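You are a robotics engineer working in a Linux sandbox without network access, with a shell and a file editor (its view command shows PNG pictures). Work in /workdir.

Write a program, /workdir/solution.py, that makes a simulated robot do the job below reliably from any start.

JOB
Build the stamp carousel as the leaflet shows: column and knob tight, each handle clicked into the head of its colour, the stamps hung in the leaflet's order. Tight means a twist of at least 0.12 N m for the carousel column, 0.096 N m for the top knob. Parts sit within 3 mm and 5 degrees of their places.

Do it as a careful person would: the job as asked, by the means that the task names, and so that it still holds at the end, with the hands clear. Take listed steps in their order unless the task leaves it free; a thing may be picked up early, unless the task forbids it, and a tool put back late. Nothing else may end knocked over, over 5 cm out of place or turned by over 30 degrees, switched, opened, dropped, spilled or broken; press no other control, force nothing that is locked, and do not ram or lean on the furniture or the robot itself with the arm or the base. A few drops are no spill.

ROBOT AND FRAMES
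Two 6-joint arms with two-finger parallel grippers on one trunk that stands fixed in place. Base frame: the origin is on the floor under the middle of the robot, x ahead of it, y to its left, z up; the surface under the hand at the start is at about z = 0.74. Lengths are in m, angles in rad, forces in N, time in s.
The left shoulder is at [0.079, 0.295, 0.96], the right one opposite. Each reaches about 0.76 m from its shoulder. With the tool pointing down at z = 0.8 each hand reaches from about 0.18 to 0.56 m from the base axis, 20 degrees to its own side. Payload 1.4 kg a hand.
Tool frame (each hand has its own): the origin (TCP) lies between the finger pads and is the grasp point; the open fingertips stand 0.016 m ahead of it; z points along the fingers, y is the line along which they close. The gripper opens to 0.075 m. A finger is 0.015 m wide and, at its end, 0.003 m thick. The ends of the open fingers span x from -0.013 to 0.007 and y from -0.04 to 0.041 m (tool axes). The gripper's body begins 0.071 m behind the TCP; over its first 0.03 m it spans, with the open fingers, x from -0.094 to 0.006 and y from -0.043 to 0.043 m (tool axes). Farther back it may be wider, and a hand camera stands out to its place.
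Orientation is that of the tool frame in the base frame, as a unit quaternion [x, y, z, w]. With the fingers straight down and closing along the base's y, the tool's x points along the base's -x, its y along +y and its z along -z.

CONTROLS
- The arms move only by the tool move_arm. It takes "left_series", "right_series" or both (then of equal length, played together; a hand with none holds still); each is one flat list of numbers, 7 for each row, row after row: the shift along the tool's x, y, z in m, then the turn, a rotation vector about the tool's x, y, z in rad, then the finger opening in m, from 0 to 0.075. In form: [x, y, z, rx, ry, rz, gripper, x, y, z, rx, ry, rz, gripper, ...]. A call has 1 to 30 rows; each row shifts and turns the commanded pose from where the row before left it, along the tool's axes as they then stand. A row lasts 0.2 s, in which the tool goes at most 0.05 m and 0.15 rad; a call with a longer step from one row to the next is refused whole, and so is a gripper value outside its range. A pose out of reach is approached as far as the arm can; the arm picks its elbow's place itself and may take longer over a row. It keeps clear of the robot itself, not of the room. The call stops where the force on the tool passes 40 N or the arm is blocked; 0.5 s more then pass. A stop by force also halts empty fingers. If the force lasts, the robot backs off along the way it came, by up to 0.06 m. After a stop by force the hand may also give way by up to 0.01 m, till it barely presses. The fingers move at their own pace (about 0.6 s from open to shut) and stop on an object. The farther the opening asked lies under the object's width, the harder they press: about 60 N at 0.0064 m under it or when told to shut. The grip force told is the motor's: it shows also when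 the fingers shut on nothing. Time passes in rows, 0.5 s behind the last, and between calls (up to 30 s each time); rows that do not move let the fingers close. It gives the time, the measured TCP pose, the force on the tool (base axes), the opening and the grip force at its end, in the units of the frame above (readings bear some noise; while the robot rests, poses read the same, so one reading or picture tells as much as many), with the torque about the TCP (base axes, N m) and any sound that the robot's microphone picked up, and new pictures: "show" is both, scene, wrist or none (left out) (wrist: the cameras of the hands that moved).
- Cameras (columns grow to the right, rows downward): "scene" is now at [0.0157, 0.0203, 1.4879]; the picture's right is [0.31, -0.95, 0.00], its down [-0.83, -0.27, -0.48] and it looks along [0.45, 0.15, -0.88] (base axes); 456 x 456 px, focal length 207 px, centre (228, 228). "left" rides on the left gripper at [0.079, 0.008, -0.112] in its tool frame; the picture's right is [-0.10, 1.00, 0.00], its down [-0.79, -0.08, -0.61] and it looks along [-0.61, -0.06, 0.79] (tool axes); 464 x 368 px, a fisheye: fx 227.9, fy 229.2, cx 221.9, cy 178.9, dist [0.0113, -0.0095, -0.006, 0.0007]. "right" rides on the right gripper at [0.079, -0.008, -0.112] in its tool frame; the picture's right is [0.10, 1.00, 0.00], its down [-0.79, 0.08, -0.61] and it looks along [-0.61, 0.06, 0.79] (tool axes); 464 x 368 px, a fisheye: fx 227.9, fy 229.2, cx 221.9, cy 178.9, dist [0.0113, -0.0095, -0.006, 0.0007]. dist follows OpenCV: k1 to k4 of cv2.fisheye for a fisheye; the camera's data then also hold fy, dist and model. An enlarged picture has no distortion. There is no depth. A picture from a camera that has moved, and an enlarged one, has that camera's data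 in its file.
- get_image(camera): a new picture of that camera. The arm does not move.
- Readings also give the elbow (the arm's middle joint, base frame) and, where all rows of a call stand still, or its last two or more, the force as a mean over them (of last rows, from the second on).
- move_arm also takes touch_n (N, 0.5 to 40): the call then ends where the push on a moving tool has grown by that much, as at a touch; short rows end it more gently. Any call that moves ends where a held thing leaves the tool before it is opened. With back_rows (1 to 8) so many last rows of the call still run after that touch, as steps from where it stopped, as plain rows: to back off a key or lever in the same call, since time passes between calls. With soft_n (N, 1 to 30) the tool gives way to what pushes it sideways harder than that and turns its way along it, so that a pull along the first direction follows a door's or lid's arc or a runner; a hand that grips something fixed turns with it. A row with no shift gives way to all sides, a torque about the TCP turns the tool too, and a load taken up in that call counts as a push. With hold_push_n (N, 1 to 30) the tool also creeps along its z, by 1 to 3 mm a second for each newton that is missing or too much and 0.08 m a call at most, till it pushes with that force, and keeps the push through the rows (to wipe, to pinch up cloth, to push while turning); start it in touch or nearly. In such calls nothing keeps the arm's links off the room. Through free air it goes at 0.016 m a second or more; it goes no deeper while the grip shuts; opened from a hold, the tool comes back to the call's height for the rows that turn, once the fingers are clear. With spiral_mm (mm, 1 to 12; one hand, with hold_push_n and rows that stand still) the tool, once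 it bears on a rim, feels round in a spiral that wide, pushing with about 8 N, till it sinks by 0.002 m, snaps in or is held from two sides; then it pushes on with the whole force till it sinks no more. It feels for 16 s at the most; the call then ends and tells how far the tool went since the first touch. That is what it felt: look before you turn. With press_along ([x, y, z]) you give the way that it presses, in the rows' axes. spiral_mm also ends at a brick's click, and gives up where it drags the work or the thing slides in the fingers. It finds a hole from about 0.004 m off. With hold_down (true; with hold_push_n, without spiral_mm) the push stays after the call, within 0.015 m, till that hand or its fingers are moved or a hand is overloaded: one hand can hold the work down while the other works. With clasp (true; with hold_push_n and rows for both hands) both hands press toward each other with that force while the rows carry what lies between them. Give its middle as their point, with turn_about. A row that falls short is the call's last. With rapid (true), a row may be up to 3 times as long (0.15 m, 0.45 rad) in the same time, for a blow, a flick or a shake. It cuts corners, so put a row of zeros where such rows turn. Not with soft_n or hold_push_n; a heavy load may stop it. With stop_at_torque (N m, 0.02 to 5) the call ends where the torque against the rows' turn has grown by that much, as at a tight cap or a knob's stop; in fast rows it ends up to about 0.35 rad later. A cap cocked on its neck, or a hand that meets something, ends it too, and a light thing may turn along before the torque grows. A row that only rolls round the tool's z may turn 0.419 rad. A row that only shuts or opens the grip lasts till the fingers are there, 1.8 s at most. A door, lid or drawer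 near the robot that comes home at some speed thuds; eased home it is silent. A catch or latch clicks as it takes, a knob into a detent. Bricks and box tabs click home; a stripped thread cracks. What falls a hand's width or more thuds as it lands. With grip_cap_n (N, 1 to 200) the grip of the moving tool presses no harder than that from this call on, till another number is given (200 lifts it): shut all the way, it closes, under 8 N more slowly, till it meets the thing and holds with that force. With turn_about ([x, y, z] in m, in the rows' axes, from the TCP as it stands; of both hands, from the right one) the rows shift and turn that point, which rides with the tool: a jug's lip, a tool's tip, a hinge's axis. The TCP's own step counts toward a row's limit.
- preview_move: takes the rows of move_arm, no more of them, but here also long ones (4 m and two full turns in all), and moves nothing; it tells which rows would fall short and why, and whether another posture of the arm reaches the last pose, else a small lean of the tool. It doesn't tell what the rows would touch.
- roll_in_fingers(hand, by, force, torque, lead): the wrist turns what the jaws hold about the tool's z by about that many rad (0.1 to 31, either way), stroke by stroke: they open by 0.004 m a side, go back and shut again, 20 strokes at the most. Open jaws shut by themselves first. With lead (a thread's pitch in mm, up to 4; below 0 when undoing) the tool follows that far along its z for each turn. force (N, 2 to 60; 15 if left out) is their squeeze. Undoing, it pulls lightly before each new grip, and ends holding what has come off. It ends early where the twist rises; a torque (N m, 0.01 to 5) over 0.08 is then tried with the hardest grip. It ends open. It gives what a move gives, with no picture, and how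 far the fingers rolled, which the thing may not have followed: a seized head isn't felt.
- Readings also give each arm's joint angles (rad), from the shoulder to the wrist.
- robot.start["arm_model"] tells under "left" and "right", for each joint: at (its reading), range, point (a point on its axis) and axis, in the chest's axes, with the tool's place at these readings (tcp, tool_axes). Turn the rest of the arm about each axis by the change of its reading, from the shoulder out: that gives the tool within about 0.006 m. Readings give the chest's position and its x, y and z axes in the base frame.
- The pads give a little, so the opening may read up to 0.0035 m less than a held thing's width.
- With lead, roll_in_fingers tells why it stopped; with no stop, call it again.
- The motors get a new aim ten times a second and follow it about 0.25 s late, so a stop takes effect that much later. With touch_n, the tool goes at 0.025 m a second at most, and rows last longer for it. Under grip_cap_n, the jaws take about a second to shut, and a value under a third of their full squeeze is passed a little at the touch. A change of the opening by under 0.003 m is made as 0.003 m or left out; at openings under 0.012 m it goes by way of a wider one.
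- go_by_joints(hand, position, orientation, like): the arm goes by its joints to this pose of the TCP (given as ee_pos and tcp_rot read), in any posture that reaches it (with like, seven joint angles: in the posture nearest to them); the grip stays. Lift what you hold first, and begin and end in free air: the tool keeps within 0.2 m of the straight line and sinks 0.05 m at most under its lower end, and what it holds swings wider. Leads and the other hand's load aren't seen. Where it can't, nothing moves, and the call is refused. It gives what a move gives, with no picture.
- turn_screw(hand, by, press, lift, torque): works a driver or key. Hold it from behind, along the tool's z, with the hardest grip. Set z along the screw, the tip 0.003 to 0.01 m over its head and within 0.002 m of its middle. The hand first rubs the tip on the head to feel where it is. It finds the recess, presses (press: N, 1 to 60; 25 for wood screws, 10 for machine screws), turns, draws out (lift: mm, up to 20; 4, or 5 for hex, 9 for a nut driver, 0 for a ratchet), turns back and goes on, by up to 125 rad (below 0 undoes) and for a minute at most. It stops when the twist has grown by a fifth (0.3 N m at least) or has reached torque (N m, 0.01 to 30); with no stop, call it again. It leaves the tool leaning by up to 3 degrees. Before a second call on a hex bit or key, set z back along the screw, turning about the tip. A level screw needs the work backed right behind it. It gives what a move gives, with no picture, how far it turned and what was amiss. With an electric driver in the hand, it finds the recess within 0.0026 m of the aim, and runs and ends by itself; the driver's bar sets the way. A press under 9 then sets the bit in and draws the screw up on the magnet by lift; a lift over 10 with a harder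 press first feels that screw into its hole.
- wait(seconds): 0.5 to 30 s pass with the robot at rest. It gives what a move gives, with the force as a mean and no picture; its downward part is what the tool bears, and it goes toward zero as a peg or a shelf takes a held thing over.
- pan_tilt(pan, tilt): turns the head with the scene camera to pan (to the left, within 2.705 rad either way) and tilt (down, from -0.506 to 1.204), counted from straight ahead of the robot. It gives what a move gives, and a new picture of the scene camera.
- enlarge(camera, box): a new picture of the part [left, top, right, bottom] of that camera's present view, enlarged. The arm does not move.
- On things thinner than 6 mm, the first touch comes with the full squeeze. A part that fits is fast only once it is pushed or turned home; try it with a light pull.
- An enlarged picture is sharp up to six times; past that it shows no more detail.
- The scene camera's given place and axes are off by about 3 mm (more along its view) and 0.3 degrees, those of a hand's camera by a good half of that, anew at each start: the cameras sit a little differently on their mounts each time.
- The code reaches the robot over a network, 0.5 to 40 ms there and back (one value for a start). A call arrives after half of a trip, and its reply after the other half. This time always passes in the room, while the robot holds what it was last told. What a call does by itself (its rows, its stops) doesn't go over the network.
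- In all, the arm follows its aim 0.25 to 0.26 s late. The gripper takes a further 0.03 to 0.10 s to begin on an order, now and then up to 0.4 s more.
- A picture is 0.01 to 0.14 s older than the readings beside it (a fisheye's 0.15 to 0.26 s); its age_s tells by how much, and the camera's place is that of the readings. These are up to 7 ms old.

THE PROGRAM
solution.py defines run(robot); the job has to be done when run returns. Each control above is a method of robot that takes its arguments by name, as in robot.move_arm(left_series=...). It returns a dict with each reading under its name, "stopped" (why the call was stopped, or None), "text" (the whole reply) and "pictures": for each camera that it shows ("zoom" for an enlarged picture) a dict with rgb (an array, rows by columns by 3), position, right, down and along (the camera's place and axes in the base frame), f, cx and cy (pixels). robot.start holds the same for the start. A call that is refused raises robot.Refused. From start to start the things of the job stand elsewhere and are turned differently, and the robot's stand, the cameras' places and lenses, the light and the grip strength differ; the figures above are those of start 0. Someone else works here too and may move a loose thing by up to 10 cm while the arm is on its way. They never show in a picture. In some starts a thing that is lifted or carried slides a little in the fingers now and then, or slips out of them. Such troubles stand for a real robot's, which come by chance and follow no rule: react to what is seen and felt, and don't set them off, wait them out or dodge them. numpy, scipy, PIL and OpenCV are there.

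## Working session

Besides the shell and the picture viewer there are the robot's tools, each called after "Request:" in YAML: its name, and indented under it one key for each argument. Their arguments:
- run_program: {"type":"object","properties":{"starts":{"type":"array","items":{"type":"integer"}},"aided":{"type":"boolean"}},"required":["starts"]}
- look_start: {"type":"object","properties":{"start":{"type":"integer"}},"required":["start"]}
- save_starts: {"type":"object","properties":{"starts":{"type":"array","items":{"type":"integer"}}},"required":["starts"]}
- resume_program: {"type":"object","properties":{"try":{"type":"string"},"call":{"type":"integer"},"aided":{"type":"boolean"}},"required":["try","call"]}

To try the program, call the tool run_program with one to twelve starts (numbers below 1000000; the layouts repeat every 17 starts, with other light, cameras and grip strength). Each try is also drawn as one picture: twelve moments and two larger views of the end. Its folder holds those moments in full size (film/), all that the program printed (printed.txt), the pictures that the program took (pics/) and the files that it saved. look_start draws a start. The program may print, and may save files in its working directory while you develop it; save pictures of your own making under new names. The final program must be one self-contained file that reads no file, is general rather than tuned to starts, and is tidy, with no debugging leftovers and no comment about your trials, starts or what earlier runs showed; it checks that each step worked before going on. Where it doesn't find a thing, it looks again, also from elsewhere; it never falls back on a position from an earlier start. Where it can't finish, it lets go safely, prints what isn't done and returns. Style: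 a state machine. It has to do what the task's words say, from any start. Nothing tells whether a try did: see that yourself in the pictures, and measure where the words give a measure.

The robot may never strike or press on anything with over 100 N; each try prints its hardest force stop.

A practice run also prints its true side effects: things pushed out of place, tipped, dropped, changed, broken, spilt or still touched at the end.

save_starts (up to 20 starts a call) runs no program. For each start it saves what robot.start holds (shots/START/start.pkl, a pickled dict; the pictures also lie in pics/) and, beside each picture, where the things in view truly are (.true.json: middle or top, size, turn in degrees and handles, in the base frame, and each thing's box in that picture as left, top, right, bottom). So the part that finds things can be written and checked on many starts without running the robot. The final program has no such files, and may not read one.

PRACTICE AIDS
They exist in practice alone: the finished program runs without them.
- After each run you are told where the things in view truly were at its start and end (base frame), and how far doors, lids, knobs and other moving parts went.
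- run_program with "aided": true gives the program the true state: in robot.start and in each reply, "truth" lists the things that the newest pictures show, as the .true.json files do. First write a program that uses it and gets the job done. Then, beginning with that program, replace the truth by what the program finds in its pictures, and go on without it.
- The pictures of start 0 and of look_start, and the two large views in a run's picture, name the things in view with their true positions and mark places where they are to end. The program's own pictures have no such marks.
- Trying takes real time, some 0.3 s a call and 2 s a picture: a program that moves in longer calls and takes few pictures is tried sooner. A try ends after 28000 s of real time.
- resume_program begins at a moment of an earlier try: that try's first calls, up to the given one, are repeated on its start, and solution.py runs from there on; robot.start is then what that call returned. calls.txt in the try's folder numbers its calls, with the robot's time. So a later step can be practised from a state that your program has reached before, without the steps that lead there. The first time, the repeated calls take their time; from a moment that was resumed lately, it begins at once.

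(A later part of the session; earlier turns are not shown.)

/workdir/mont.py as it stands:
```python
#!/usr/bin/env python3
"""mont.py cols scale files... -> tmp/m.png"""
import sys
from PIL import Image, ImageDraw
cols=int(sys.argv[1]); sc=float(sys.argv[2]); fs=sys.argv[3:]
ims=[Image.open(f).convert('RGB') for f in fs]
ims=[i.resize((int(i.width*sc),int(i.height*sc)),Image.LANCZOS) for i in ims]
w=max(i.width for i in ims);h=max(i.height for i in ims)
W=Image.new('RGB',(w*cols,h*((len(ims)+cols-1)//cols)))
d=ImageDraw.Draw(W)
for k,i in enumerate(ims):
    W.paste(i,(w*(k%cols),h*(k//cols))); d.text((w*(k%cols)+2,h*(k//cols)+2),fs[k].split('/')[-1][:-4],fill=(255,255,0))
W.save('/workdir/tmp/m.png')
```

```bash
cd /workdir/dev; wc -l src/*; cat src/35_planning*
```

```text
   206 src/10_geometry.py
   201 src/15_shapes.py
   254 src/20_vision.py
   226 src/25_finding.py
   236 src/30_arm.py
   286 src/35_planning.py
   186 src/40_eyes.py
   348 src/45_hands.py
   365 src/50_job.py
  2308 total
# ---------------------------------------------------------------- planning

LEANS, HEADINGS = np.radians([*range(-140, 141, 5), 52.5, 57.5]), np.radians(np.arange(0, 360, 10))
RISE, HANG = 0.02 * UP, 0.0584
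SIGHT_LINE = np.outer(np.linspace(0.3, 0.9, 7), [0.079, 0, -0.112, 0])
PLATFORM, NEXT_BENCH = (Slab((200, 1000, 200), []), pose(p=(0.078, 0, 0.675))), Slab((900, 400, 80), [])

# Where a part may be gripped, best first: the height on its axis, how far that point lies ahead of the TCP,
# and the gap beside it for each open finger.
GRIPS = {HEAD: [(13, 8, 5), (19, 12, 4)], COLLAR: [(7, 11.5, 5)], KNOB: [(21, 7, 5), (22, 11, 4)],
         WHEEL: [(14, 9, 5), (18, 11, 5)], FOOT: [(29, 11, 5)], COLUMN: [(80, 8.5, 5), (60, 8.5, 4), (40, 9.5, 3.5)],
         HANDLE: [(51.5, 8, 5), (52, 11, 3.5), (52, 13, 3), (27, 10, 4)], STAMP: [(66, 9, 5), (66, 11, 3.5), (41, 10, 4)]}


@cache
def hand_balls(opening):
    """Balls (x, y, z, radius) that stand for the hand, in the tool frame; those farther back are padded more."""
    balls = [(x, y, -0.083, 0.012) for x in np.linspace(-0.082, -0.006, 4) for y in (-0.033, 0, 0.033)]
    balls += [(-0.044, 0, -0.125, 0.04), (-0.044, 0, -0.175, 0.04), (0.04, 0, -0.125, 0.014), (-0.08, 0, -0.108, 0.02)]
    balls += [(0.088 + x, y, -0.124 + z, 0.008) for y in (-0.015, 0, 0.015)
              for x, z in ((0.0015, 0.01), (0.01, -0.0015), (-0.0015, -0.01), (-0.01, 0.0015))]
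    for z in np.array([15, 12, 8.5, 4.5, 0, -6, -13, -21, -30, -40, -50, -60]) / 1000:
        x0, x1, y0, y1 = (np.interp(-z, -FINGER[:, 0], column) for column in FINGER.T[1:])
        r = (y1 - y0) / 2
        balls += [(x, s * (opening / 2 + y0 + r), z, r) for s in (1, -1) for x in np.linspace(x0 - r, x1 + r, 5)]
    balls = np.array(balls)
    balls[:, 3] += 0.035 * np.maximum(-balls[:, 2] - 0.01, 0)
    return balls


def skin_balls(shape, T=np.eye(4)):
    P = carry(T, shape.skin)
    return np.c_[P, np.zeros(len(P))]


def backed(T, by):
    return T @ pose(p=-by * UP)


def seated(T, base, height):
    """The pose, on the axis of the frame base and at a height on it, that is turned about that axis as T is."""
    x = T[:3, 0] @ base[:3, :3]
    return base @ pose(rot(UP * np.arctan2(x[1], x[0])), height * UP)


def hanging(wheel, slot, out=HANG, up=0.0):
    """The pose of a stamp at a slot of the wheel, so far from its middle and so far over its rest."""
    return wheel.T @ pose(rot(UP * slot * np.pi / 3)) @ pose(p=(out, 0, Wheel.THICK - 0.0537 + up))


def way_off(wheel, slot):
    return (hanging(wheel, slot, 0.1, 0.011) - hanging(wheel, slot))[:3, 3]


class Grasp:
    """A way to hold a part, whatever its spin: which grip of its shape, the lean against its axis, and the push it must give."""

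    def __init__(self, arm, shape, grip, lean, push=0.0):
        self.arm, self.shape, self.grip, self.lean, self.push = arm, shape, grip, lean, push
        self.height, self.depth, gap = np.array(GRIPS[shape][grip]) / 1000
        self.width, self.shallow = 2 * shape.radius_at(self.height), self.depth > 0.0125
        self.opening = max(self.width + 2 * gap, 0.0125)
        self.back = max(0.045, (shape.length - self.height - self.depth + 0.026) * (abs(lean) < 0.3))

    def tool(self, heading):
        """The tool's pose in the part's frame."""
        return pose(tool_axes(heading, self.lean), self.height * UP) @ pose(p=(0.001, 0, -self.depth))

    def ease(self, T):
        """How good the grasp can be with the part resting at T on a bare table."""
        tool, balls = T @ self.tool(HEADINGS), hand_balls(self.opening)
        gap = (tool[:, 2, :3] @ balls[:, :3].T + tool[:, 2, 3:] - balls[:, 3]).min(1) - TABLE
        return np.max(-2 * np.exp(-gap / 0.002) - 2 * (1 + tool[:, 2, 2]) - 3 * tool[:, 2, 1] ** 2)


class Room:
    """What is known of the table, and which moves are free on it. Tool poses at which a step went wrong are shunned."""

    def __init__(self):
        parts = [Part('leaflet', LEAFLET, 'paper'), Part('block', BLOCK, 'wood'), Part('foot', FOOT, 'black'),
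                 Part('wheel', WHEEL, 'grey'), *(Part(colour + ' head', HEAD, colour) for colour in ORDER),
                 *(Part(colour + ' handle', HANDLE, colour) for colour in ORDER), Part('collar', COLLAR, 'brass'),
                 Part('knob', KNOB, 'black'), Part('column', COLUMN, 'steel')]
        self.parts = {part.name: part for part in parts}
        self.fences, self.ground, self.shunned = [PLATFORM], None, []

    def __getitem__(self, name):
        return self.parts[name]

    def halves(self, colour):
        return self[colour + ' head'], self[colour + ' handle']

    def join(self, colour):
        """Make one part of a head and the handle that is clicked into it."""
        stamp = Part(colour + ' stamp', STAMP, colour, self.parts.pop(colour + ' head').T)
        del self.parts[colour + ' handle']
        self.parts[stamp.name] = stamp
        return stamp

    def group(self, part):
        """The parts that move as one with this one."""
        return [other for other in self.parts.values() if other is part or other.built and part.built]

    def loose(self):
        return [part for part in self.parts.values() if part.shape in GRIPS and not part.built]

    def hung(self):
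        return [part for part in self.parts.values() if part.shape is STAMP and part.built]

    def missing(self):
        return [part for part in self.parts.values() if part.T is None]

    def items(self, skip=()):
        return [part.item for part in self.parts.values() if part.T is not None and part not in skip]

    def stake_out(self):
        """Take the ground that the parts lie on as safe table, and fence off the work beside it."""
        places = np.array([part.place[:2] for part in self.parts.values() if part.T is not None and part.shape is not LEAFLET])
        self.ground = np.array([places.min(0), places.max(0) + [0, 0.06]])
        self.fences = [PLATFORM, (NEXT_BENCH, pose(p=(0.5, self.ground[1, 1] + 0.245, TABLE)))]

    @contextmanager
    def fenced(self, item):
        """Plan as if one more thing stood on the table."""
        self.fences.append(item)
        yield
        self.fences.pop()

    def inland(self, P):
        """How far points lie inside the safe ground."""
        return np.minimum(P[..., :2] - self.ground[0], self.ground[1] - P[..., :2]).min(-1)

    def grid(self):
        return np.stack(np.meshgrid(*(np.arange(low, high, 0.01) for low, high in self.ground.T), [0]), -1).reshape(-1, 3)

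    @staticmethod
    def space(P, items, heights=(0.01, 0.025, 0.12)):
        """How far the items are from an upright line through each point."""
        return np.min([shape.distance(carry(inv(T), P + (TABLE + z) * UP)) for shape, T in items for z in heights], 0)

    def spots(self, part, allowed, count=50):
        """Points of the table with the most room round them, and how much room each has."""
        P = self.grid()
        room = np.minimum(np.minimum(self.inland(P) + 0.01, 0.1), self.space(P, self.items([part]) + self.fences)) * allowed(P)
        found, merit = [], np.where(room > 0.03, room - 0.05 * P[:, 0], -np.inf)
        while len(found) < count and merit.max() > -np.inf:
            k = merit.argmax()
            found.append((P[k], room[k]))
            merit[norm(P - P[k]) < 0.032] = -np.inf
        return found

    def places(self, part, tilt, worth, allowed):
        """Free poses for a part on the table, best first; worth() rates the part where it is supposed to be."""
        here, start, found = part.T, part.place, []
        for spot, free in self.spots(part, allowed):
            cost = 0.5 * np.exp((0.035 - free) / 0.015) + 0.3 * norm(flat(spot - start))
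            cost += 1.5 * np.exp(-self.inland(spot) / 0.05) * (part.shape is COLUMN)
            for yaw in np.arange(12 if tilt else 1) * np.pi / 6:
                T = part.shape.resting(tilt, yaw)
                part.T = T = shifted(T, flat(spot - carry(T, part.shape.middle)))
                if self.gap(T[None], skin_balls(part.shape), [part], None)[0] > 0.012 and self.inland(part.place) > 0.015:
                    found.append((worth() - cost, T))
        part.T = here
        return best_first(found)

    def gap(self, T, balls, skip=(), floor=TABLE):
        """For each frame, the least gap between its balls and the things, up to 0.03."""
        P = np.swapaxes(T[:, :3, :3] @ balls[:, :3].T + T[:, :3, 3:], 1, 2)
        return self.gap_at(P, np.broadcast_to(balls[:, 3], P.shape[:2]), skip, floor)

    def gap_at(self, P, radius, skip=(), floor=TABLE):
        gap = np.minimum(P[..., 2] - (floor or 0) - radius, 0.03)
        low, high = (P - radius[..., None]).min((0, 1)) - 0.03, (P + radius[..., None]).max((0, 1)) + 0.03
        for shape, T in self.items(skip) + self.fences:
            middle = carry(T, shape.middle)
            if np.all((middle > low - shape.size) & (middle < high + shape.size)):
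                near = np.square(P - middle).sum(-1) < np.square(shape.size + radius + 0.03)
                gap[near] = np.minimum(gap[near], shape.distance(carry(inv(T), P[near])) - radius[near])
        return gap.min(-1)

    def link_gap(self, arm, a, skip=()):
        """The least gap between the forearm or the wrist's motor and the things, or between the hand's camera and the shoulder."""
        T, points, axes = chain(arm.side, a)
        t, out = np.linspace(0, 1, 6)[:, None], np.array([(0.025, 0.01), (0.055, 0.01)])
        P = np.hstack([points[:, 2, None] * t + points[:, 3, None] * (1 - t), points[:, 4, None] + out @ axes[:, 4:]])
        gap = self.gap_at(carry(arm.cal.base, P), np.tile([0.055] * 6 + [0.043] * 2, (len(a), 1)), skip)
        return np.minimum(gap, norm((T @ [0.088, 0, -0.124, 1])[:, :3] - SHOULDER[arm.side] + 0.03 * UP) - 0.115)

    def rate(self, grasp, part, T, way=RISE, floor=-7.0):
        """How good the grasp is at each heading with the part at T and a way out: 0 is ideal, and -inf where it can't be."""
        arm, tool, skip = grasp.arm, T @ grasp.tool(HEADINGS), [] if T is part.T else [part]
        merit = np.full(len(HEADINGS), -np.inf)
        ok = (tool[:, 2, 2] < -0.45) & (np.abs(tool[:, 2, 1]) < 0.7)
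        if not ok.any():
            return merit
        ways = np.stack([tool, backed(tool, 0.02), backed(tool, grasp.back), shifted(tool, way)])
        a = arm.joints_for(ways)
        ok &= ~np.isnan(a).any((0, 2))
        if not ok.any():
            return merit
        spare = arm.room_to_move(a[:, ok]).min(0) / [0.1, 0.1, 0.3, 0.12, 0.12, 0.15]
        merit[ok] = -np.exp(-spare).sum(1) - 0.5 * (1 + tool[ok, 2, 2]) - 3 * tool[ok, 2, 1] ** 2 - 0.15 * grasp.grip ** 2
        merit[ok] -= 0.04 * (a[0, ok, 4] ** 2 + a[0, ok, 5] ** 2)
        if grasp.push:
            tip, points, axes = chain(arm.side, a[0, ok])
            give = np.abs(np.cross(axes, tip[:, None, :3, 3] - points)[..., 2] * grasp.push / STIFFNESS).max(1)
            merit[ok] -= np.interp(give, [0.15, 0.21], [0, 5])
        for bad in self.shunned:
            merit -= np.exp(-(norm(tool[:, :3, 3] - bad[:3, 3]) / 0.12) ** 2 - 4 * np.square(tool - bad)[:, :3, :3].sum((1, 2)))
        ok &= merit > floor
        if ok.any():
            balls = hand_balls(grasp.opening)
            parts = [self.gap(way[ok], balls[which], skip) for way, which in
                     ((ways[0], balls[:, 2] > -0.025), (ways[0], balls[:, 2] < -0.025), (ways[1], ...), (ways[2], ...))]
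            gaps = np.array(parts + [self.link_gap(arm, a[0, ok], skip)])
            merit[ok] -= (2 * np.exp(-gaps / np.array([0.0015, 0.003, 0.002, 0.003, 0.005])[:, None])).max(0)
            merit[ok] -= np.interp(self.gap(ways[3, ok], SIGHT_LINE, [part], None), [0, 0.008], [2, 0])
        return np.where(ok & (merit > floor), merit, -np.inf)

    def grasps(self, arms, part, T, leans=LEANS, way=RISE, push=0.0):
        """The grasps that work with the part at T, with their merits, best first."""
        found = [Grasp(arm, part.shape, grip, lean, push) for arm in arms for grip in range(len(GRIPS[part.shape])) for lean in leans]
        return best_first([(self.rate(grasp, part, T, way).max(), grasp) for grasp in found])

    def match(self, grasps, part, T, least=-np.inf):
        """The best of these rated grasps that also works with the part at T, and its merit there and here."""
        best = least, None
        for merit, grasp in grasps:
            if merit - 0.4 > best[0]:
                best = max(best, (merit + self.rate(grasp, part, T).max(), grasp), key=lambda entry: entry[0])
        return best

    def route(self, arm, goal, opening, load=(), skip=()):
        """Corners of a way to the joint angles goal on which the hand and its load stay clear of everything.

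        A load is carried low and away from the table's edges."""
        def raised(a):
            T = arm.pose_at(a)
            inward = unit(flat(SHOULDER[arm.side] - T[:3, 3]))
            tried = arm.joints_for(np.array([shifted(T, up * UP + pull * inward) for up in (0.025, 0.05, 0.09, 0.14, 0.2)
                                             for pull in (0, 0.4 * up, 0.8 * up + 0.02)]), 0.02).reshape(5, 3, 6)
            return [a] + [next(b for b in row if not np.isnan(b).any()) for row in tried if not np.isnan(row).all()]

        def halfway(a, b):
            A, M, B = arm.pose_at(np.array([a, (a + b) / 2, b]))
            aside = unit(np.cross(B[:3, 3] - A[:3, 3], UP))
            drops = (0.0, M[2, 3] - min(A[2, 3], B[2, 3]))[:1 + len(load)]
            tried = [*arm.joints_for(np.array([shifted(M, by * aside - drop * UP) for drop in drops
                                               for by in (-0.16, -0.08, 0, 0.08, 0.16) if by or drop]), 0.02),
                     *((a + b) / 2 + np.outer([0, 0.12, 0.3, 0.6], [0, -1, 0.6, 0.4, 0, 0]))]
            return [m for m in tried if not np.isnan(m).any()]

        def improve(best, routes):
            t = np.linspace(0, 1, 9)[1:, None]
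            paths = np.array([np.concatenate([r[:1]] + [a + t * (b - a) for a, b in zip(r, r[1:])]) for r in routes])
            tools = arm.pose_at(paths)
            steps = norm(np.diff(tools[..., :3, 3], axis=1)) + 0.1 * norm(np.diff(paths, axis=1)) + 1e-9
            runs = np.cumsum(np.pad(steps, [(0, 0), (1, 0)]), 1)
            costs = runs[:, -1] + 99 * (arm.room_to_move(paths[:, 1:-1]).min((1, 2)) < -0.01)
            if len(load):
                height = np.maximum(tools[:, 1:, 2, 3] - tools[:, [0, -1], 2, 3].min(), 0)
                costs += (steps * (10 * height + 3 * np.exp(-self.inland(tools[:, 1:, :3, 3]) / 0.06))).sum(1)
            for k in np.argsort(costs):
                if costs[k] > best[0]:
                    break
                along = np.linspace(0, runs[k, -1], int(runs[k, -1] / 0.012) + 2)
                path = np.stack([np.interp(along, runs[k], q) for q in paths[k].T], 1)
                tool = arm.pose_at(path)
                gap = np.minimum(self.gap(tool, balls, skip, TABLE + 0.01), self.link_gap(arm, path, skip))
                need = np.minimum(0.027, np.minimum(gap[0] + 0.3 * along, gap[-1] + 0.3 * along[::-1]) - 0.001)
                lacks = np.maximum(need - gap, 0) / (np.maximum(need, 0) + 0.003)
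                lack = lacks.max()
                cost = costs[k] + 2 * lack + 6 * lack ** 2 + 30 * np.square(lacks).sum() * along[1]
                best = min(best, (cost, lack, routes[k]), key=lambda entry: entry[0])
            return best

        start, random = arm.a, np.random.default_rng(0)
        balls = np.vstack([hand_balls(round(opening, 3)), *load])
        best = improve((np.inf,), [np.array([start, a, m, b, goal]) for a in raised(start) for b in raised(goal) for m in halfway(a, b)])
        for tries, spread in enumerate((0.1, 0.3, 0.04) * 15):
            if best[1] > (0.15 if tries < 15 else 0.35) or tries < 9 * len(load):
                bends = random.normal(0, spread, (30, 5, 6)) * (random.random((30, 5, 1)) < 0.5) * [0.7, 0.7, 1, 1, 1, 2]
                best = improve(best, best[2] + bends * np.array([0, 1, 1, 1, 0])[:, None])
        if best[1] > 0.6:
            raise Setback('no free way for the %s arm' % arm.side)
        return best[2][1:]
```

```bash
cd /workdir/dev; cat src/45_hands*
```

```text
# ---------------------------------------------------------------- taking and putting

PARKED = {'left': np.array([0.55, -0.1, 1.75, 1.35, 0, 0]), 'right': np.array([-0.55, -0.1, 1.75, 1.35, 0, 0])}

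# Tool poses to look from: x, y (for the left arm), z, heading, lean and sideways lean.
FIRST_LOOKS = ((0.36, 0.3, 0.9, 0, 0, 0), (0.36, 0.15, 0.87, 1.0, 0, 0.3), (0.4, 0.02, 0.9, -1.1, 0.1, -0.2),
               (0.33, 0.12, 0.88, -0.3, -0.25, 0.45), (0.42, 0.12, 0.89, 0, 0.75, 0), (0.38, 0.2, 0.86, -1.3, 0.4, 0))
SECOND_LOOKS = ((0.46, 0.4, 0.95, -1.4, 0, 0), (0.42, 0.12, 0.96, 0.3, 0, 0), (0.47, 0.2, 0.95, -1.2, 0, 0))

# Where a hole is felt for, along the line of sight and across it. A part that misses tends to slide away from the camera.
FEELING = np.array([(0, 0), (-2, 0), (-0.5, 0), (-4, 0), (2, 0), (-1, 1), (-1, -1), (4, 0)]) / 1000

# The force in N with which a part is borne; the foot is only lightened, to slide easily.
WEIGHTS = {COLUMN: 1.8, WHEEL: 1.2, FOOT: 8.0}


class Hands(Eyes):
    """The skills of which the job is made."""

    def __init__(self, robot):
        super().__init__(robot)
        self.heading, self.aloft, self.way_out = None, False, []

    def use(self, arm):
        """Make this the arm at work. The other is parked."""
        for other in self.arms:
            if other is not arm and np.abs(other.a - PARKED[other.side]).max() > 0.15:
                known = self.room.ground is not None
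                other.move(other.paced(self.room.route(other, PARKED[other.side], other.grip) if known else [PARKED[other.side]]))
                other.reset_aim()
        self.arm = arm

    def travel(self, tool, opening=None):
        arm = self.arm
        arm.cal.use(arm.cal.x)
        goal = arm.joints_for(tool, 0.0)
        if np.isnan(goal).any():
            raise Setback('a pose is out of reach of the %s arm' % arm.side)
        self.way_out = []
        if self.held:
            corners = self.room.route(arm, goal, arm.opening, [skin_balls(self.held.shape, self.hold)], [self.held])
            arm.move(arm.paced(corners, 0.022, 0.1))
        else:
            arm.move(arm.paced(self.room.route(arm, goal, opening or arm.grip)), opening)

    def viewpoints(self, arm, looks):
        """Go to each of these poses that is free, in turn."""
        self.use(arm)
        s = 1 if arm.side == 'left' else -1
        for x, y, z, heading, lean, aside in looks:
            out = np.arctan2(s * y - SHOULDER[arm.side][1], x - SHOULDER[arm.side][0])
            tool = pose(rot(s * aside * bearing(out)) @ tool_axes(out + s * heading, lean), (x, s * y, z))
            if not np.isnan(arm.joints_for(tool)).any() and self.room.gap(tool[None], hand_balls(0.075))[0] > 0.025:
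                self.travel(tool, 0.075)
                yield

    def calibrate(self, arm):
        for _ in self.viewpoints(arm, FIRST_LOOKS):
            self.look((40, 40, 20, 20, 12)[min(len(arm.cal.sightings), 4)])

    def survey(self):
        """Bring the whole room up to date with the head's camera."""
        self.use(None)
        plan = self.plan_view(View(self.robot.pan_tilt(pan=0.15, tilt=0.95)['pictures']['scene']))
        self.seek(plan, self.confirm(plan))
        self.seek_fallen(plan)

    def scout(self):
        """Look for the missing parts with the hands' cameras."""
        for arm in self.arms:
            for _ in self.viewpoints(arm, SECOND_LOOKS):
                self.seek(self.plan_view(self.look()), self.room.missing())
                if not self.room.missing():
                    return

    def take(self, part, grasp, heading=None):
        """Close the fingers on a part, after a look at it from close by."""
        arm, planned = grasp.arm, part.T
        self.use(arm)
        if heading is None:
            heading = self.room.rate(grasp, part, planned).argmax()
        G, self.grasp = grasp.tool(HEADINGS[heading]), grasp
        self.travel(backed(planned @ G, grasp.back), grasp.opening)
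        if self.sight(part, [self.look()]) < (0.4 if part.shape is COLUMN else 0.55):
            part.misses.append(planned)
            raise Setback('the %s is not where it was' % part.name)
        if apart(part.shape, part.T, planned) > 0.004 and self.room.rate(grasp, part, part.T)[heading] < -4:
            raise Setback('the %s lies otherwise than was thought' % part.name)
        tool, tips = part.T @ G, 0.012 * UP
        self.way_out = [backed(tool, grasp.back)]
        above = backed(tool, grasp.back - 0.025)
        arm.move(arm.line(above))
        arm.settle(above, tips)
        arm.move(arm.line(tool, step=0.004), least=1)
        if grasp.shallow:
            self.look()
        arm.settle(tool, tips)
        if norm(carry(arm.T, tips) - carry(tool, tips)) > 0.0035:
            raise Setback('the hand is held off the %s' % part.name)
        for squeeze in (4, 200) if grasp.shallow else (200,):
            arm.set_grip(0.0, grip_cap_n=squeeze)
        if abs(arm.opening + 0.0015 - grasp.width) > 0.003:
            if arm.opening < 0.002:
                part.misses.append(part.T)
                part.built = part.shape is FOOT
            raise Setback('the fingers did not close well on the %s' % part.name)
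        self.held, self.heading, self.hold = part, heading, inv(arm.T) @ part.T
        at, axis = carry(self.hold, grasp.height * UP), self.hold[:3, 2]
        self.hold = moved(self.hold, np.r_[0, -at[1], 0, swing(axis, unit(axis * [1, 0, 1]))], at)
        part.misses = []

    def pick(self, part, grasp):
        if self.held is not part:
            self.take(part, grasp)
        arm = self.arm
        arm.weight, self.aloft = WEIGHTS.get(part.shape, 0.0), True
        arm.move(arm.line(shifted(arm.T, RISE), step=0.005), least=1)
        self.way_out = []

    def release(self, T=None):
        """Let go of the held part, which is then at T, and draw the hand back."""
        arm, part = self.arm, self.held
        arm.weight = 0.0
        arm.follow([arm.a], dwell=1)
        part.T = arm.T @ self.hold if T is None else T
        self.held, self.aloft, self.way_out = None, False, [backed(arm.T, self.grasp.back)]
        arm.set_grip(self.grasp.opening, grip_cap_n=200)
        arm.move(arm.line(self.way_out[0], partly=True), least=1)
        self.way_out = []

    def spun(self, goal, way=RISE):
        """The goal for the held part, turned about its own axis as suits the arm best."""
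        merit = self.room.rate(self.grasp, self.held, goal, way)
        if merit.max() == -np.inf:
            raise Setback('the %s cannot be put there' % self.held.name)
        return goal @ pose(rot(UP * (HEADINGS[merit.argmax()] - HEADINGS[self.heading])))

    def carry_to(self, T):
        """Bring the held part to the pose T and look at it there."""
        self.travel(T @ inv(self.hold))
        self.way_out = [self.arm.T]
        return self.look()

    def has_slid(self):
        """Whether the part sits in the fingers too far from how it was taken for a fine fit."""
        return apart(self.held.shape, self.hold, inv(self.grasp.tool(HEADINGS[self.heading]))) > 0.012

    def has_lost(self):
        """Whether the fingers are no longer on the place where they took the part that they carry."""
        return self.held and self.aloft and self.arm.opening < self.grasp.width - 0.007

    def put(self, goal):
        """Set the held part down on the table."""
        part, arm, goal = self.held, self.arm, self.spun(goal)
        self.check_hold([self.carry_to(shifted(goal, RISE))])
        if self.has_slid():
            goal = shifted(part.T, (TABLE - part.shape.lowest(part.T)) * UP)
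        arm.follow(arm.line(shifted(goal, -0.001 * UP) @ inv(self.hold), step=0.004))
        self.release(part.shape.laid(arm.T @ self.hold))
        if self.sight(part, [self.look()]) < (0.4 if part.shape is COLUMN else 0.55):
            part.T = None
            raise Setback('the %s did not stay where it was put' % part.name)

    def put_by_feel(self):
        """Lower whatever is still in the fingers till it bears on something, and let go of it there."""
        arm, part = self.arm, self.held
        for _ in range(25):
            goal = shifted(arm.T, -0.012 * UP)
            if arm.opening < 0.002 or self.room.gap(goal[None], hand_balls(self.grasp.opening), [part])[0] < 0.001:
                break
            arm.follow(arm.line(goal, step=0.004, partly=True))
            if arm.T[2, 3] - goal[2, 3] > 0.006:
                break
        self.release()
        part.T = None

    def drag(self, part, grasp, heading, site):
        """Slide a heavy part over the table."""
        self.take(part, grasp, heading)
        arm, start, way = self.arm, self.arm.T, flat(site - part.place)
        arm.weight = WEIGHTS[part.shape]
        arm.follow([arm.a])
        for share in np.linspace(0, 1, int(norm(way) / 0.03) + 2)[1:]:
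            arm.move(arm.line(shifted(start, share * way + 0.001 * UP), step=0.004), least=1, force=2 * unit(way))
        self.release(pose(p=flat(carry(arm.T @ self.hold, self.grasp.height * UP)) + TABLE * UP))
        self.sight(part, [self.look()])

    def height_on(self, base):
        return carry(inv(base.T) @ self.arm.T, self.hold[:3, 3])[2]

    def lower(self, base, height, force=0.0):
        """Move the held part along the axis of another to a height on it, and tell how far over that it stays."""
        arm, now = self.arm, self.arm.T @ self.hold
        goal = turned(now, swing(now[:3, 2], base.T[:3, 2]), now[:3, 3])
        goal[:3, 3] = carry(base.T, height * UP)
        arm.follow(arm.line(goal @ inv(self.hold), self.hold[:3, 3], 0.0025), force=-force * UP)
        return self.height_on(base) - height

    def aim_at(self, base, height):
        """Correct the held part and the part under it, unless the wheel hides that, by a close-up of where they will meet."""
        part, view, box = self.held, self.look(), 0.022 * SQUARE
        views = [view, self.enlarged(view, np.vstack([part.place + box, carry(base.T, (height - 0.02) * UP) + box]))]
        self.check_hold(views)
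        if self.has_slid():
            raise Setback('the %s has slid in the fingers' % part.name)
        if part.shape is not WHEEL and self.sight(base, views) < 0.5:
            base.misses.append(base.T)
            raise Setback('the %s is not where it was' % base.name)
        base.misses = []

    def enter(self, base, clear, mouth, seat, depth=0.004):
        """Bring the held part over another, which it clears, meets and sits on at these heights, and find the way in."""
        arm = self.arm
        self.travel(self.spun(base.T @ pose(p=seat * UP), (clear - seat) * UP) @ pose(p=(clear - seat) * UP) @ inv(self.hold))
        self.way_out = [arm.T]
        for attempt, (along, across) in enumerate(FEELING):
            if attempt % 2 == 0:
                if attempt:
                    self.lower(base, mouth + 0.005)
                self.aim_at(base, clear)
            self.lower(base, mouth + 0.005)
            sight = flat(unit(carry(base.T, mouth * UP) - arm.camera[:3, 3]))
            aside = along * sight + across * np.cross(UP, unit(sight))
            there = arm.take_aim(self.hold[:3, 3], carry(base.T, (mouth - 0.001) * UP) + aside)
            arm.follow(np.linspace(arm.a, there, 4)[1:])
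            if self.lower(base, mouth - depth, 1.0) < depth / 2:
                self.aloft = False
                return
            if 0.001 < self.height_on(base) - mouth < 0.0045:
                self.rehold(base, mouth)
        raise Setback('the %s does not go onto the %s' % (self.held.name, base.name))

    def twist(self, base, to, pitch=0.0, force=0.0):
        """Turn the hand about the axis of a part till the wrist is at an angle; gives the torque that it met."""
        arm, now = self.arm, self.arm.T @ self.hold
        by = arm.cal.x[Calibration.OFFSET][5] + to - arm.a[5]
        turns = np.linspace(0, by, int(abs(by) / 0.13) + 2)[1:, None]
        start = turned(now, swing(now[:3, 2], UP), now[:3, 3])
        poses = pose(rot(turns * UP) @ start[:3, :3], flat(base.place) + (now[2, 3] + pitch * turns / (2 * np.pi)) * UP)
        path = arm.joints_for(poses @ inv(self.hold), 0.0)
        if np.isnan(path).any():
            raise Setback('the hand cannot turn round the %s' % base.name)
        return np.sign(by) * arm.follow(path, force=-force * UP)[0][5] * STIFFNESS[5] / 1.15

    def rehold(self, base, height):
        """Take it as known that the held part is at this height on another."""
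        self.hold = inv(self.arm.T) @ shifted(self.arm.T @ self.hold, (height - self.height_on(base)) * UP)

    def engage(self, base, start, pitch):
        """Press the held part down till it bears on the start of its thread, and turn it in before it is first let go."""
        if not any(self.lower(base, start - beyond, 3.0) > beyond / 2 for beyond in (0.003, 0.008, 0.016)):
            self.held.built = False
            raise Setback('the %s meets no thread' % self.held.name)
        self.rehold(base, start)
        self.twist(base, -1.85, pitch, 2.0)

    def screw(self, base, seat, pitch, turns, squeeze, torque):
        """Turn the held part clockwise, stroke by stroke, till it withstands a torque at two more angles of the wrist.

        The fingers squeeze only so hard that they slip before anything is strained."""
        arm, hold, proofs, strokes = self.arm, self.hold, 0, int(1.7 * turns) + 2
        for stroke in range(strokes + 16):
            start, *stops = ((1.85, 0.9, 0.0, -0.9, -1.85), (-1.0, -1.3), (0.2, -0.1))[proofs]
            height, self.hold, arm.weight = max(self.height_on(base), seat), hold, 0.0
            arm.set_grip(self.grasp.opening + 0.002, grip_cap_n=200)
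            arm.reset_aim()
            self.twist(base, start)
            self.lower(base, height)
            arm.set_grip(0.0, grip_cap_n=min(squeeze * 1.2 ** max(stroke - strokes - proofs, 0), 200))
            if arm.opening < self.grasp.width - 0.005:
                raise Setback('the %s is no longer between the fingers' % self.held.name)
            self.rehold(base, height)
            for stop in stops:
                tight = self.twist(base, stop, pitch, 2.0) > torque
                if tight and proofs == 2:
                    return
                if norm(flat(carry(arm.T @ self.hold, self.grasp.height * UP) - base.place)) > 0.008:
                    raise Setback('the foot has shifted under the %s' % self.held.name)
                if tight:
                    break
            proofs = proofs + 1 if tight else 0
        raise Setback('the %s does not get tight' % self.held.name)

    def hang(self, wheel, slot):
        """Slide the held stamp's neck into a slot of the wheel."""
        arm, stamp = self.arm, self.held
        spin = inv(hanging(wheel, slot)) @ self.spun(hanging(wheel, slot), way_off(wheel, slot))

        def tool_at(out, up):
            return hanging(wheel, slot, out, up) @ spin @ inv(self.hold)

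        self.travel(tool_at(0.1, 0.011))
        self.way_out = [arm.T]
        self.look()
        for _ in range(4):
            arm.move(arm.line(tool_at(0.089, 0.011)))
            view = self.look()
            if self.sight(wheel, [view]) < 0.5:
                raise Setback('the wheel is not where it was')
            self.check_hold([view, self.enlarged(view, stamp.place - 0.03 * UP + 0.03 * SQUARE)])
            if self.has_slid():
                raise Setback('the %s has slid in the fingers' % stamp.name)
            neck = carry(self.hold, 0.04 * UP)
            arm.move(arm.line(tool_at(0.084, 0.011), step=0.003), least=1)
            arm.settle(tool_at(0.084, 0.011), neck)
            arm.follow(arm.line(tool_at(HANG, 0.008), step=0.002))
            if carry(inv(hanging(wheel, slot)) @ arm.T, neck)[0] < 0.006:
                self.way_out.insert(0, arm.T)
                return
        raise Setback('the %s does not go into its slot' % stamp.name)

    def seat(self, wheel, slot):
        """Lower the ball of the held stamp, whose neck is in a slot, onto its place on the wheel."""
        arm, stamp, neck = self.arm, self.held, carry(self.hold, 0.04 * UP)
        rest = seated(arm.T @ self.hold, hanging(wheel, slot), 0.0)
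        over = shifted(rest, 0.005 * UP) @ inv(self.hold)
        arm.follow(arm.line(over, step=0.002))
        arm.settle(over, neck)
        arm.follow(arm.line(shifted(over, -0.006 * UP), step=0.002))
        stamp.built = True
        self.release(shifted(rest, flat(carry(arm.T, neck) - carry(rest, 0.04 * UP))))

    def put_aside(self, allowed):
        """Set the held part down at a free place."""
        part = self.held
        self.grasp = Grasp(self.arm, part.shape, self.grasp.grip, np.arctan2(-self.hold[0, 2], -self.hold[2, 2]))
        places = [(merit - 2 * (k > 0), T) for k, tilt in enumerate(part.shape.tilts)
                  for merit, T in self.room.places(part, tilt, lambda: self.room.rate(self.grasp, part, part.T.copy()).max(), allowed)]
        if not places:
            raise Setback('no place to set the %s down' % part.name)
        self.put(best_first(places)[0][1])

    def get_clear(self, allowed):
        """After a setback: back out of whatever the hand was doing, and set down what it still holds."""
        arm = self.arm
        if self.has_lost():
            self.put_by_feel()
        elif self.held and not self.aloft:
            self.release()
        elif not self.held and self.way_out:
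            arm.set_grip(self.grasp.opening)
        while self.way_out:
            arm.follow(arm.line(self.way_out.pop(0), partly=True))
        if self.held:
            with suppress(Setback):
                self.put_aside(allowed)
        if self.held:
            self.put_by_feel()
```

```bash
cd /workdir; sed -n '880,952p' runs/067_start105/calls.txt | awk '{printf "%s %s %s | ", $1,$2,$4}'; cd runs/067_start105/pics; python3 /workdir/mont.py 3 1 885_right.png 893_right.png 898_right.png 911_right.png 934_right.png 939_right.png
```

```text
880 1676.8 enlarge | 881 1676.8 enlarge | 882 1676.8 enlarge | 883 1676.8 enlarge | 884 1676.8 enlarge | 885 1695.1 move_arm | 886 1695.8 move_arm | 887 1698.2 move_arm | 888 1699.5 move_arm | 889 1700.8 move_arm | 890 1703.2 move_arm | 891 1703.9 move_arm | 892 1705.4 move_arm | 893 1706.7 move_arm | 894 1708.0 move_arm | 895 1709.3 move_arm | 896 1710.7 move_arm | 897 1712.0 move_arm | 898 1714.5 move_arm | 899 1715.5 move_arm | 900 1717.0 move_arm | 901 1719.8 move_arm | 902 1725.3 move_arm | 903 1726.0 go_by_joints | 904 1727.0 pan_tilt | 905 1727.1 enlarge | 906 1727.1 enlarge | 907 1727.1 enlarge | 908 1727.2 enlarge | 909 1727.2 enlarge | 910 1727.2 enlarge | 911 1727.2 enlarge | 912 1727.2 enlarge | 913 1757.4 pan_tilt | 914 1757.5 enlarge | 915 1757.5 enlarge | 916 1757.5 enlarge | 917 1757.5 enlarge | 918 1757.6 enlarge | 919 1757.6 enlarge | 920 1757.6 enlarge | 921 1757.6 enlarge | 922 1783.7 pan_tilt | 923 1783.7 enlarge | 924 1783.8 enlarge | 925 1783.8 enlarge | 926 1783.8 enlarge | 927 1783.8 enlarge | 928 1783.9 enlarge | 929 1783.9 enlarge | 930 1783.9 enlarge | 931 1809.1 pan_tilt | 932 1809.1 enlarge | 933 1809.2 enlarge | 934 1809.2 enlarge | 935 1809.2 enlarge | 936 1809.2 enlarge | 937 1809.2 enlarge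 | 938 1809.3 enlarge | 939 1809.3 enlarge | 940 1836.4 pan_tilt | 941 1836.4 enlarge | 942 1836.4 enlarge | 943 1836.4 enlarge | 944 1836.5 enlarge | 945 1836.5 enlarge | 946 1836.5 enlarge | 947 1836.6 enlarge | 948 1836.6 enlarge | 949 1863.0 pan_tilt | 950 1863.0 enlarge | 951 1863.0 enlarge | 952 1863.0 enlarge | 
```

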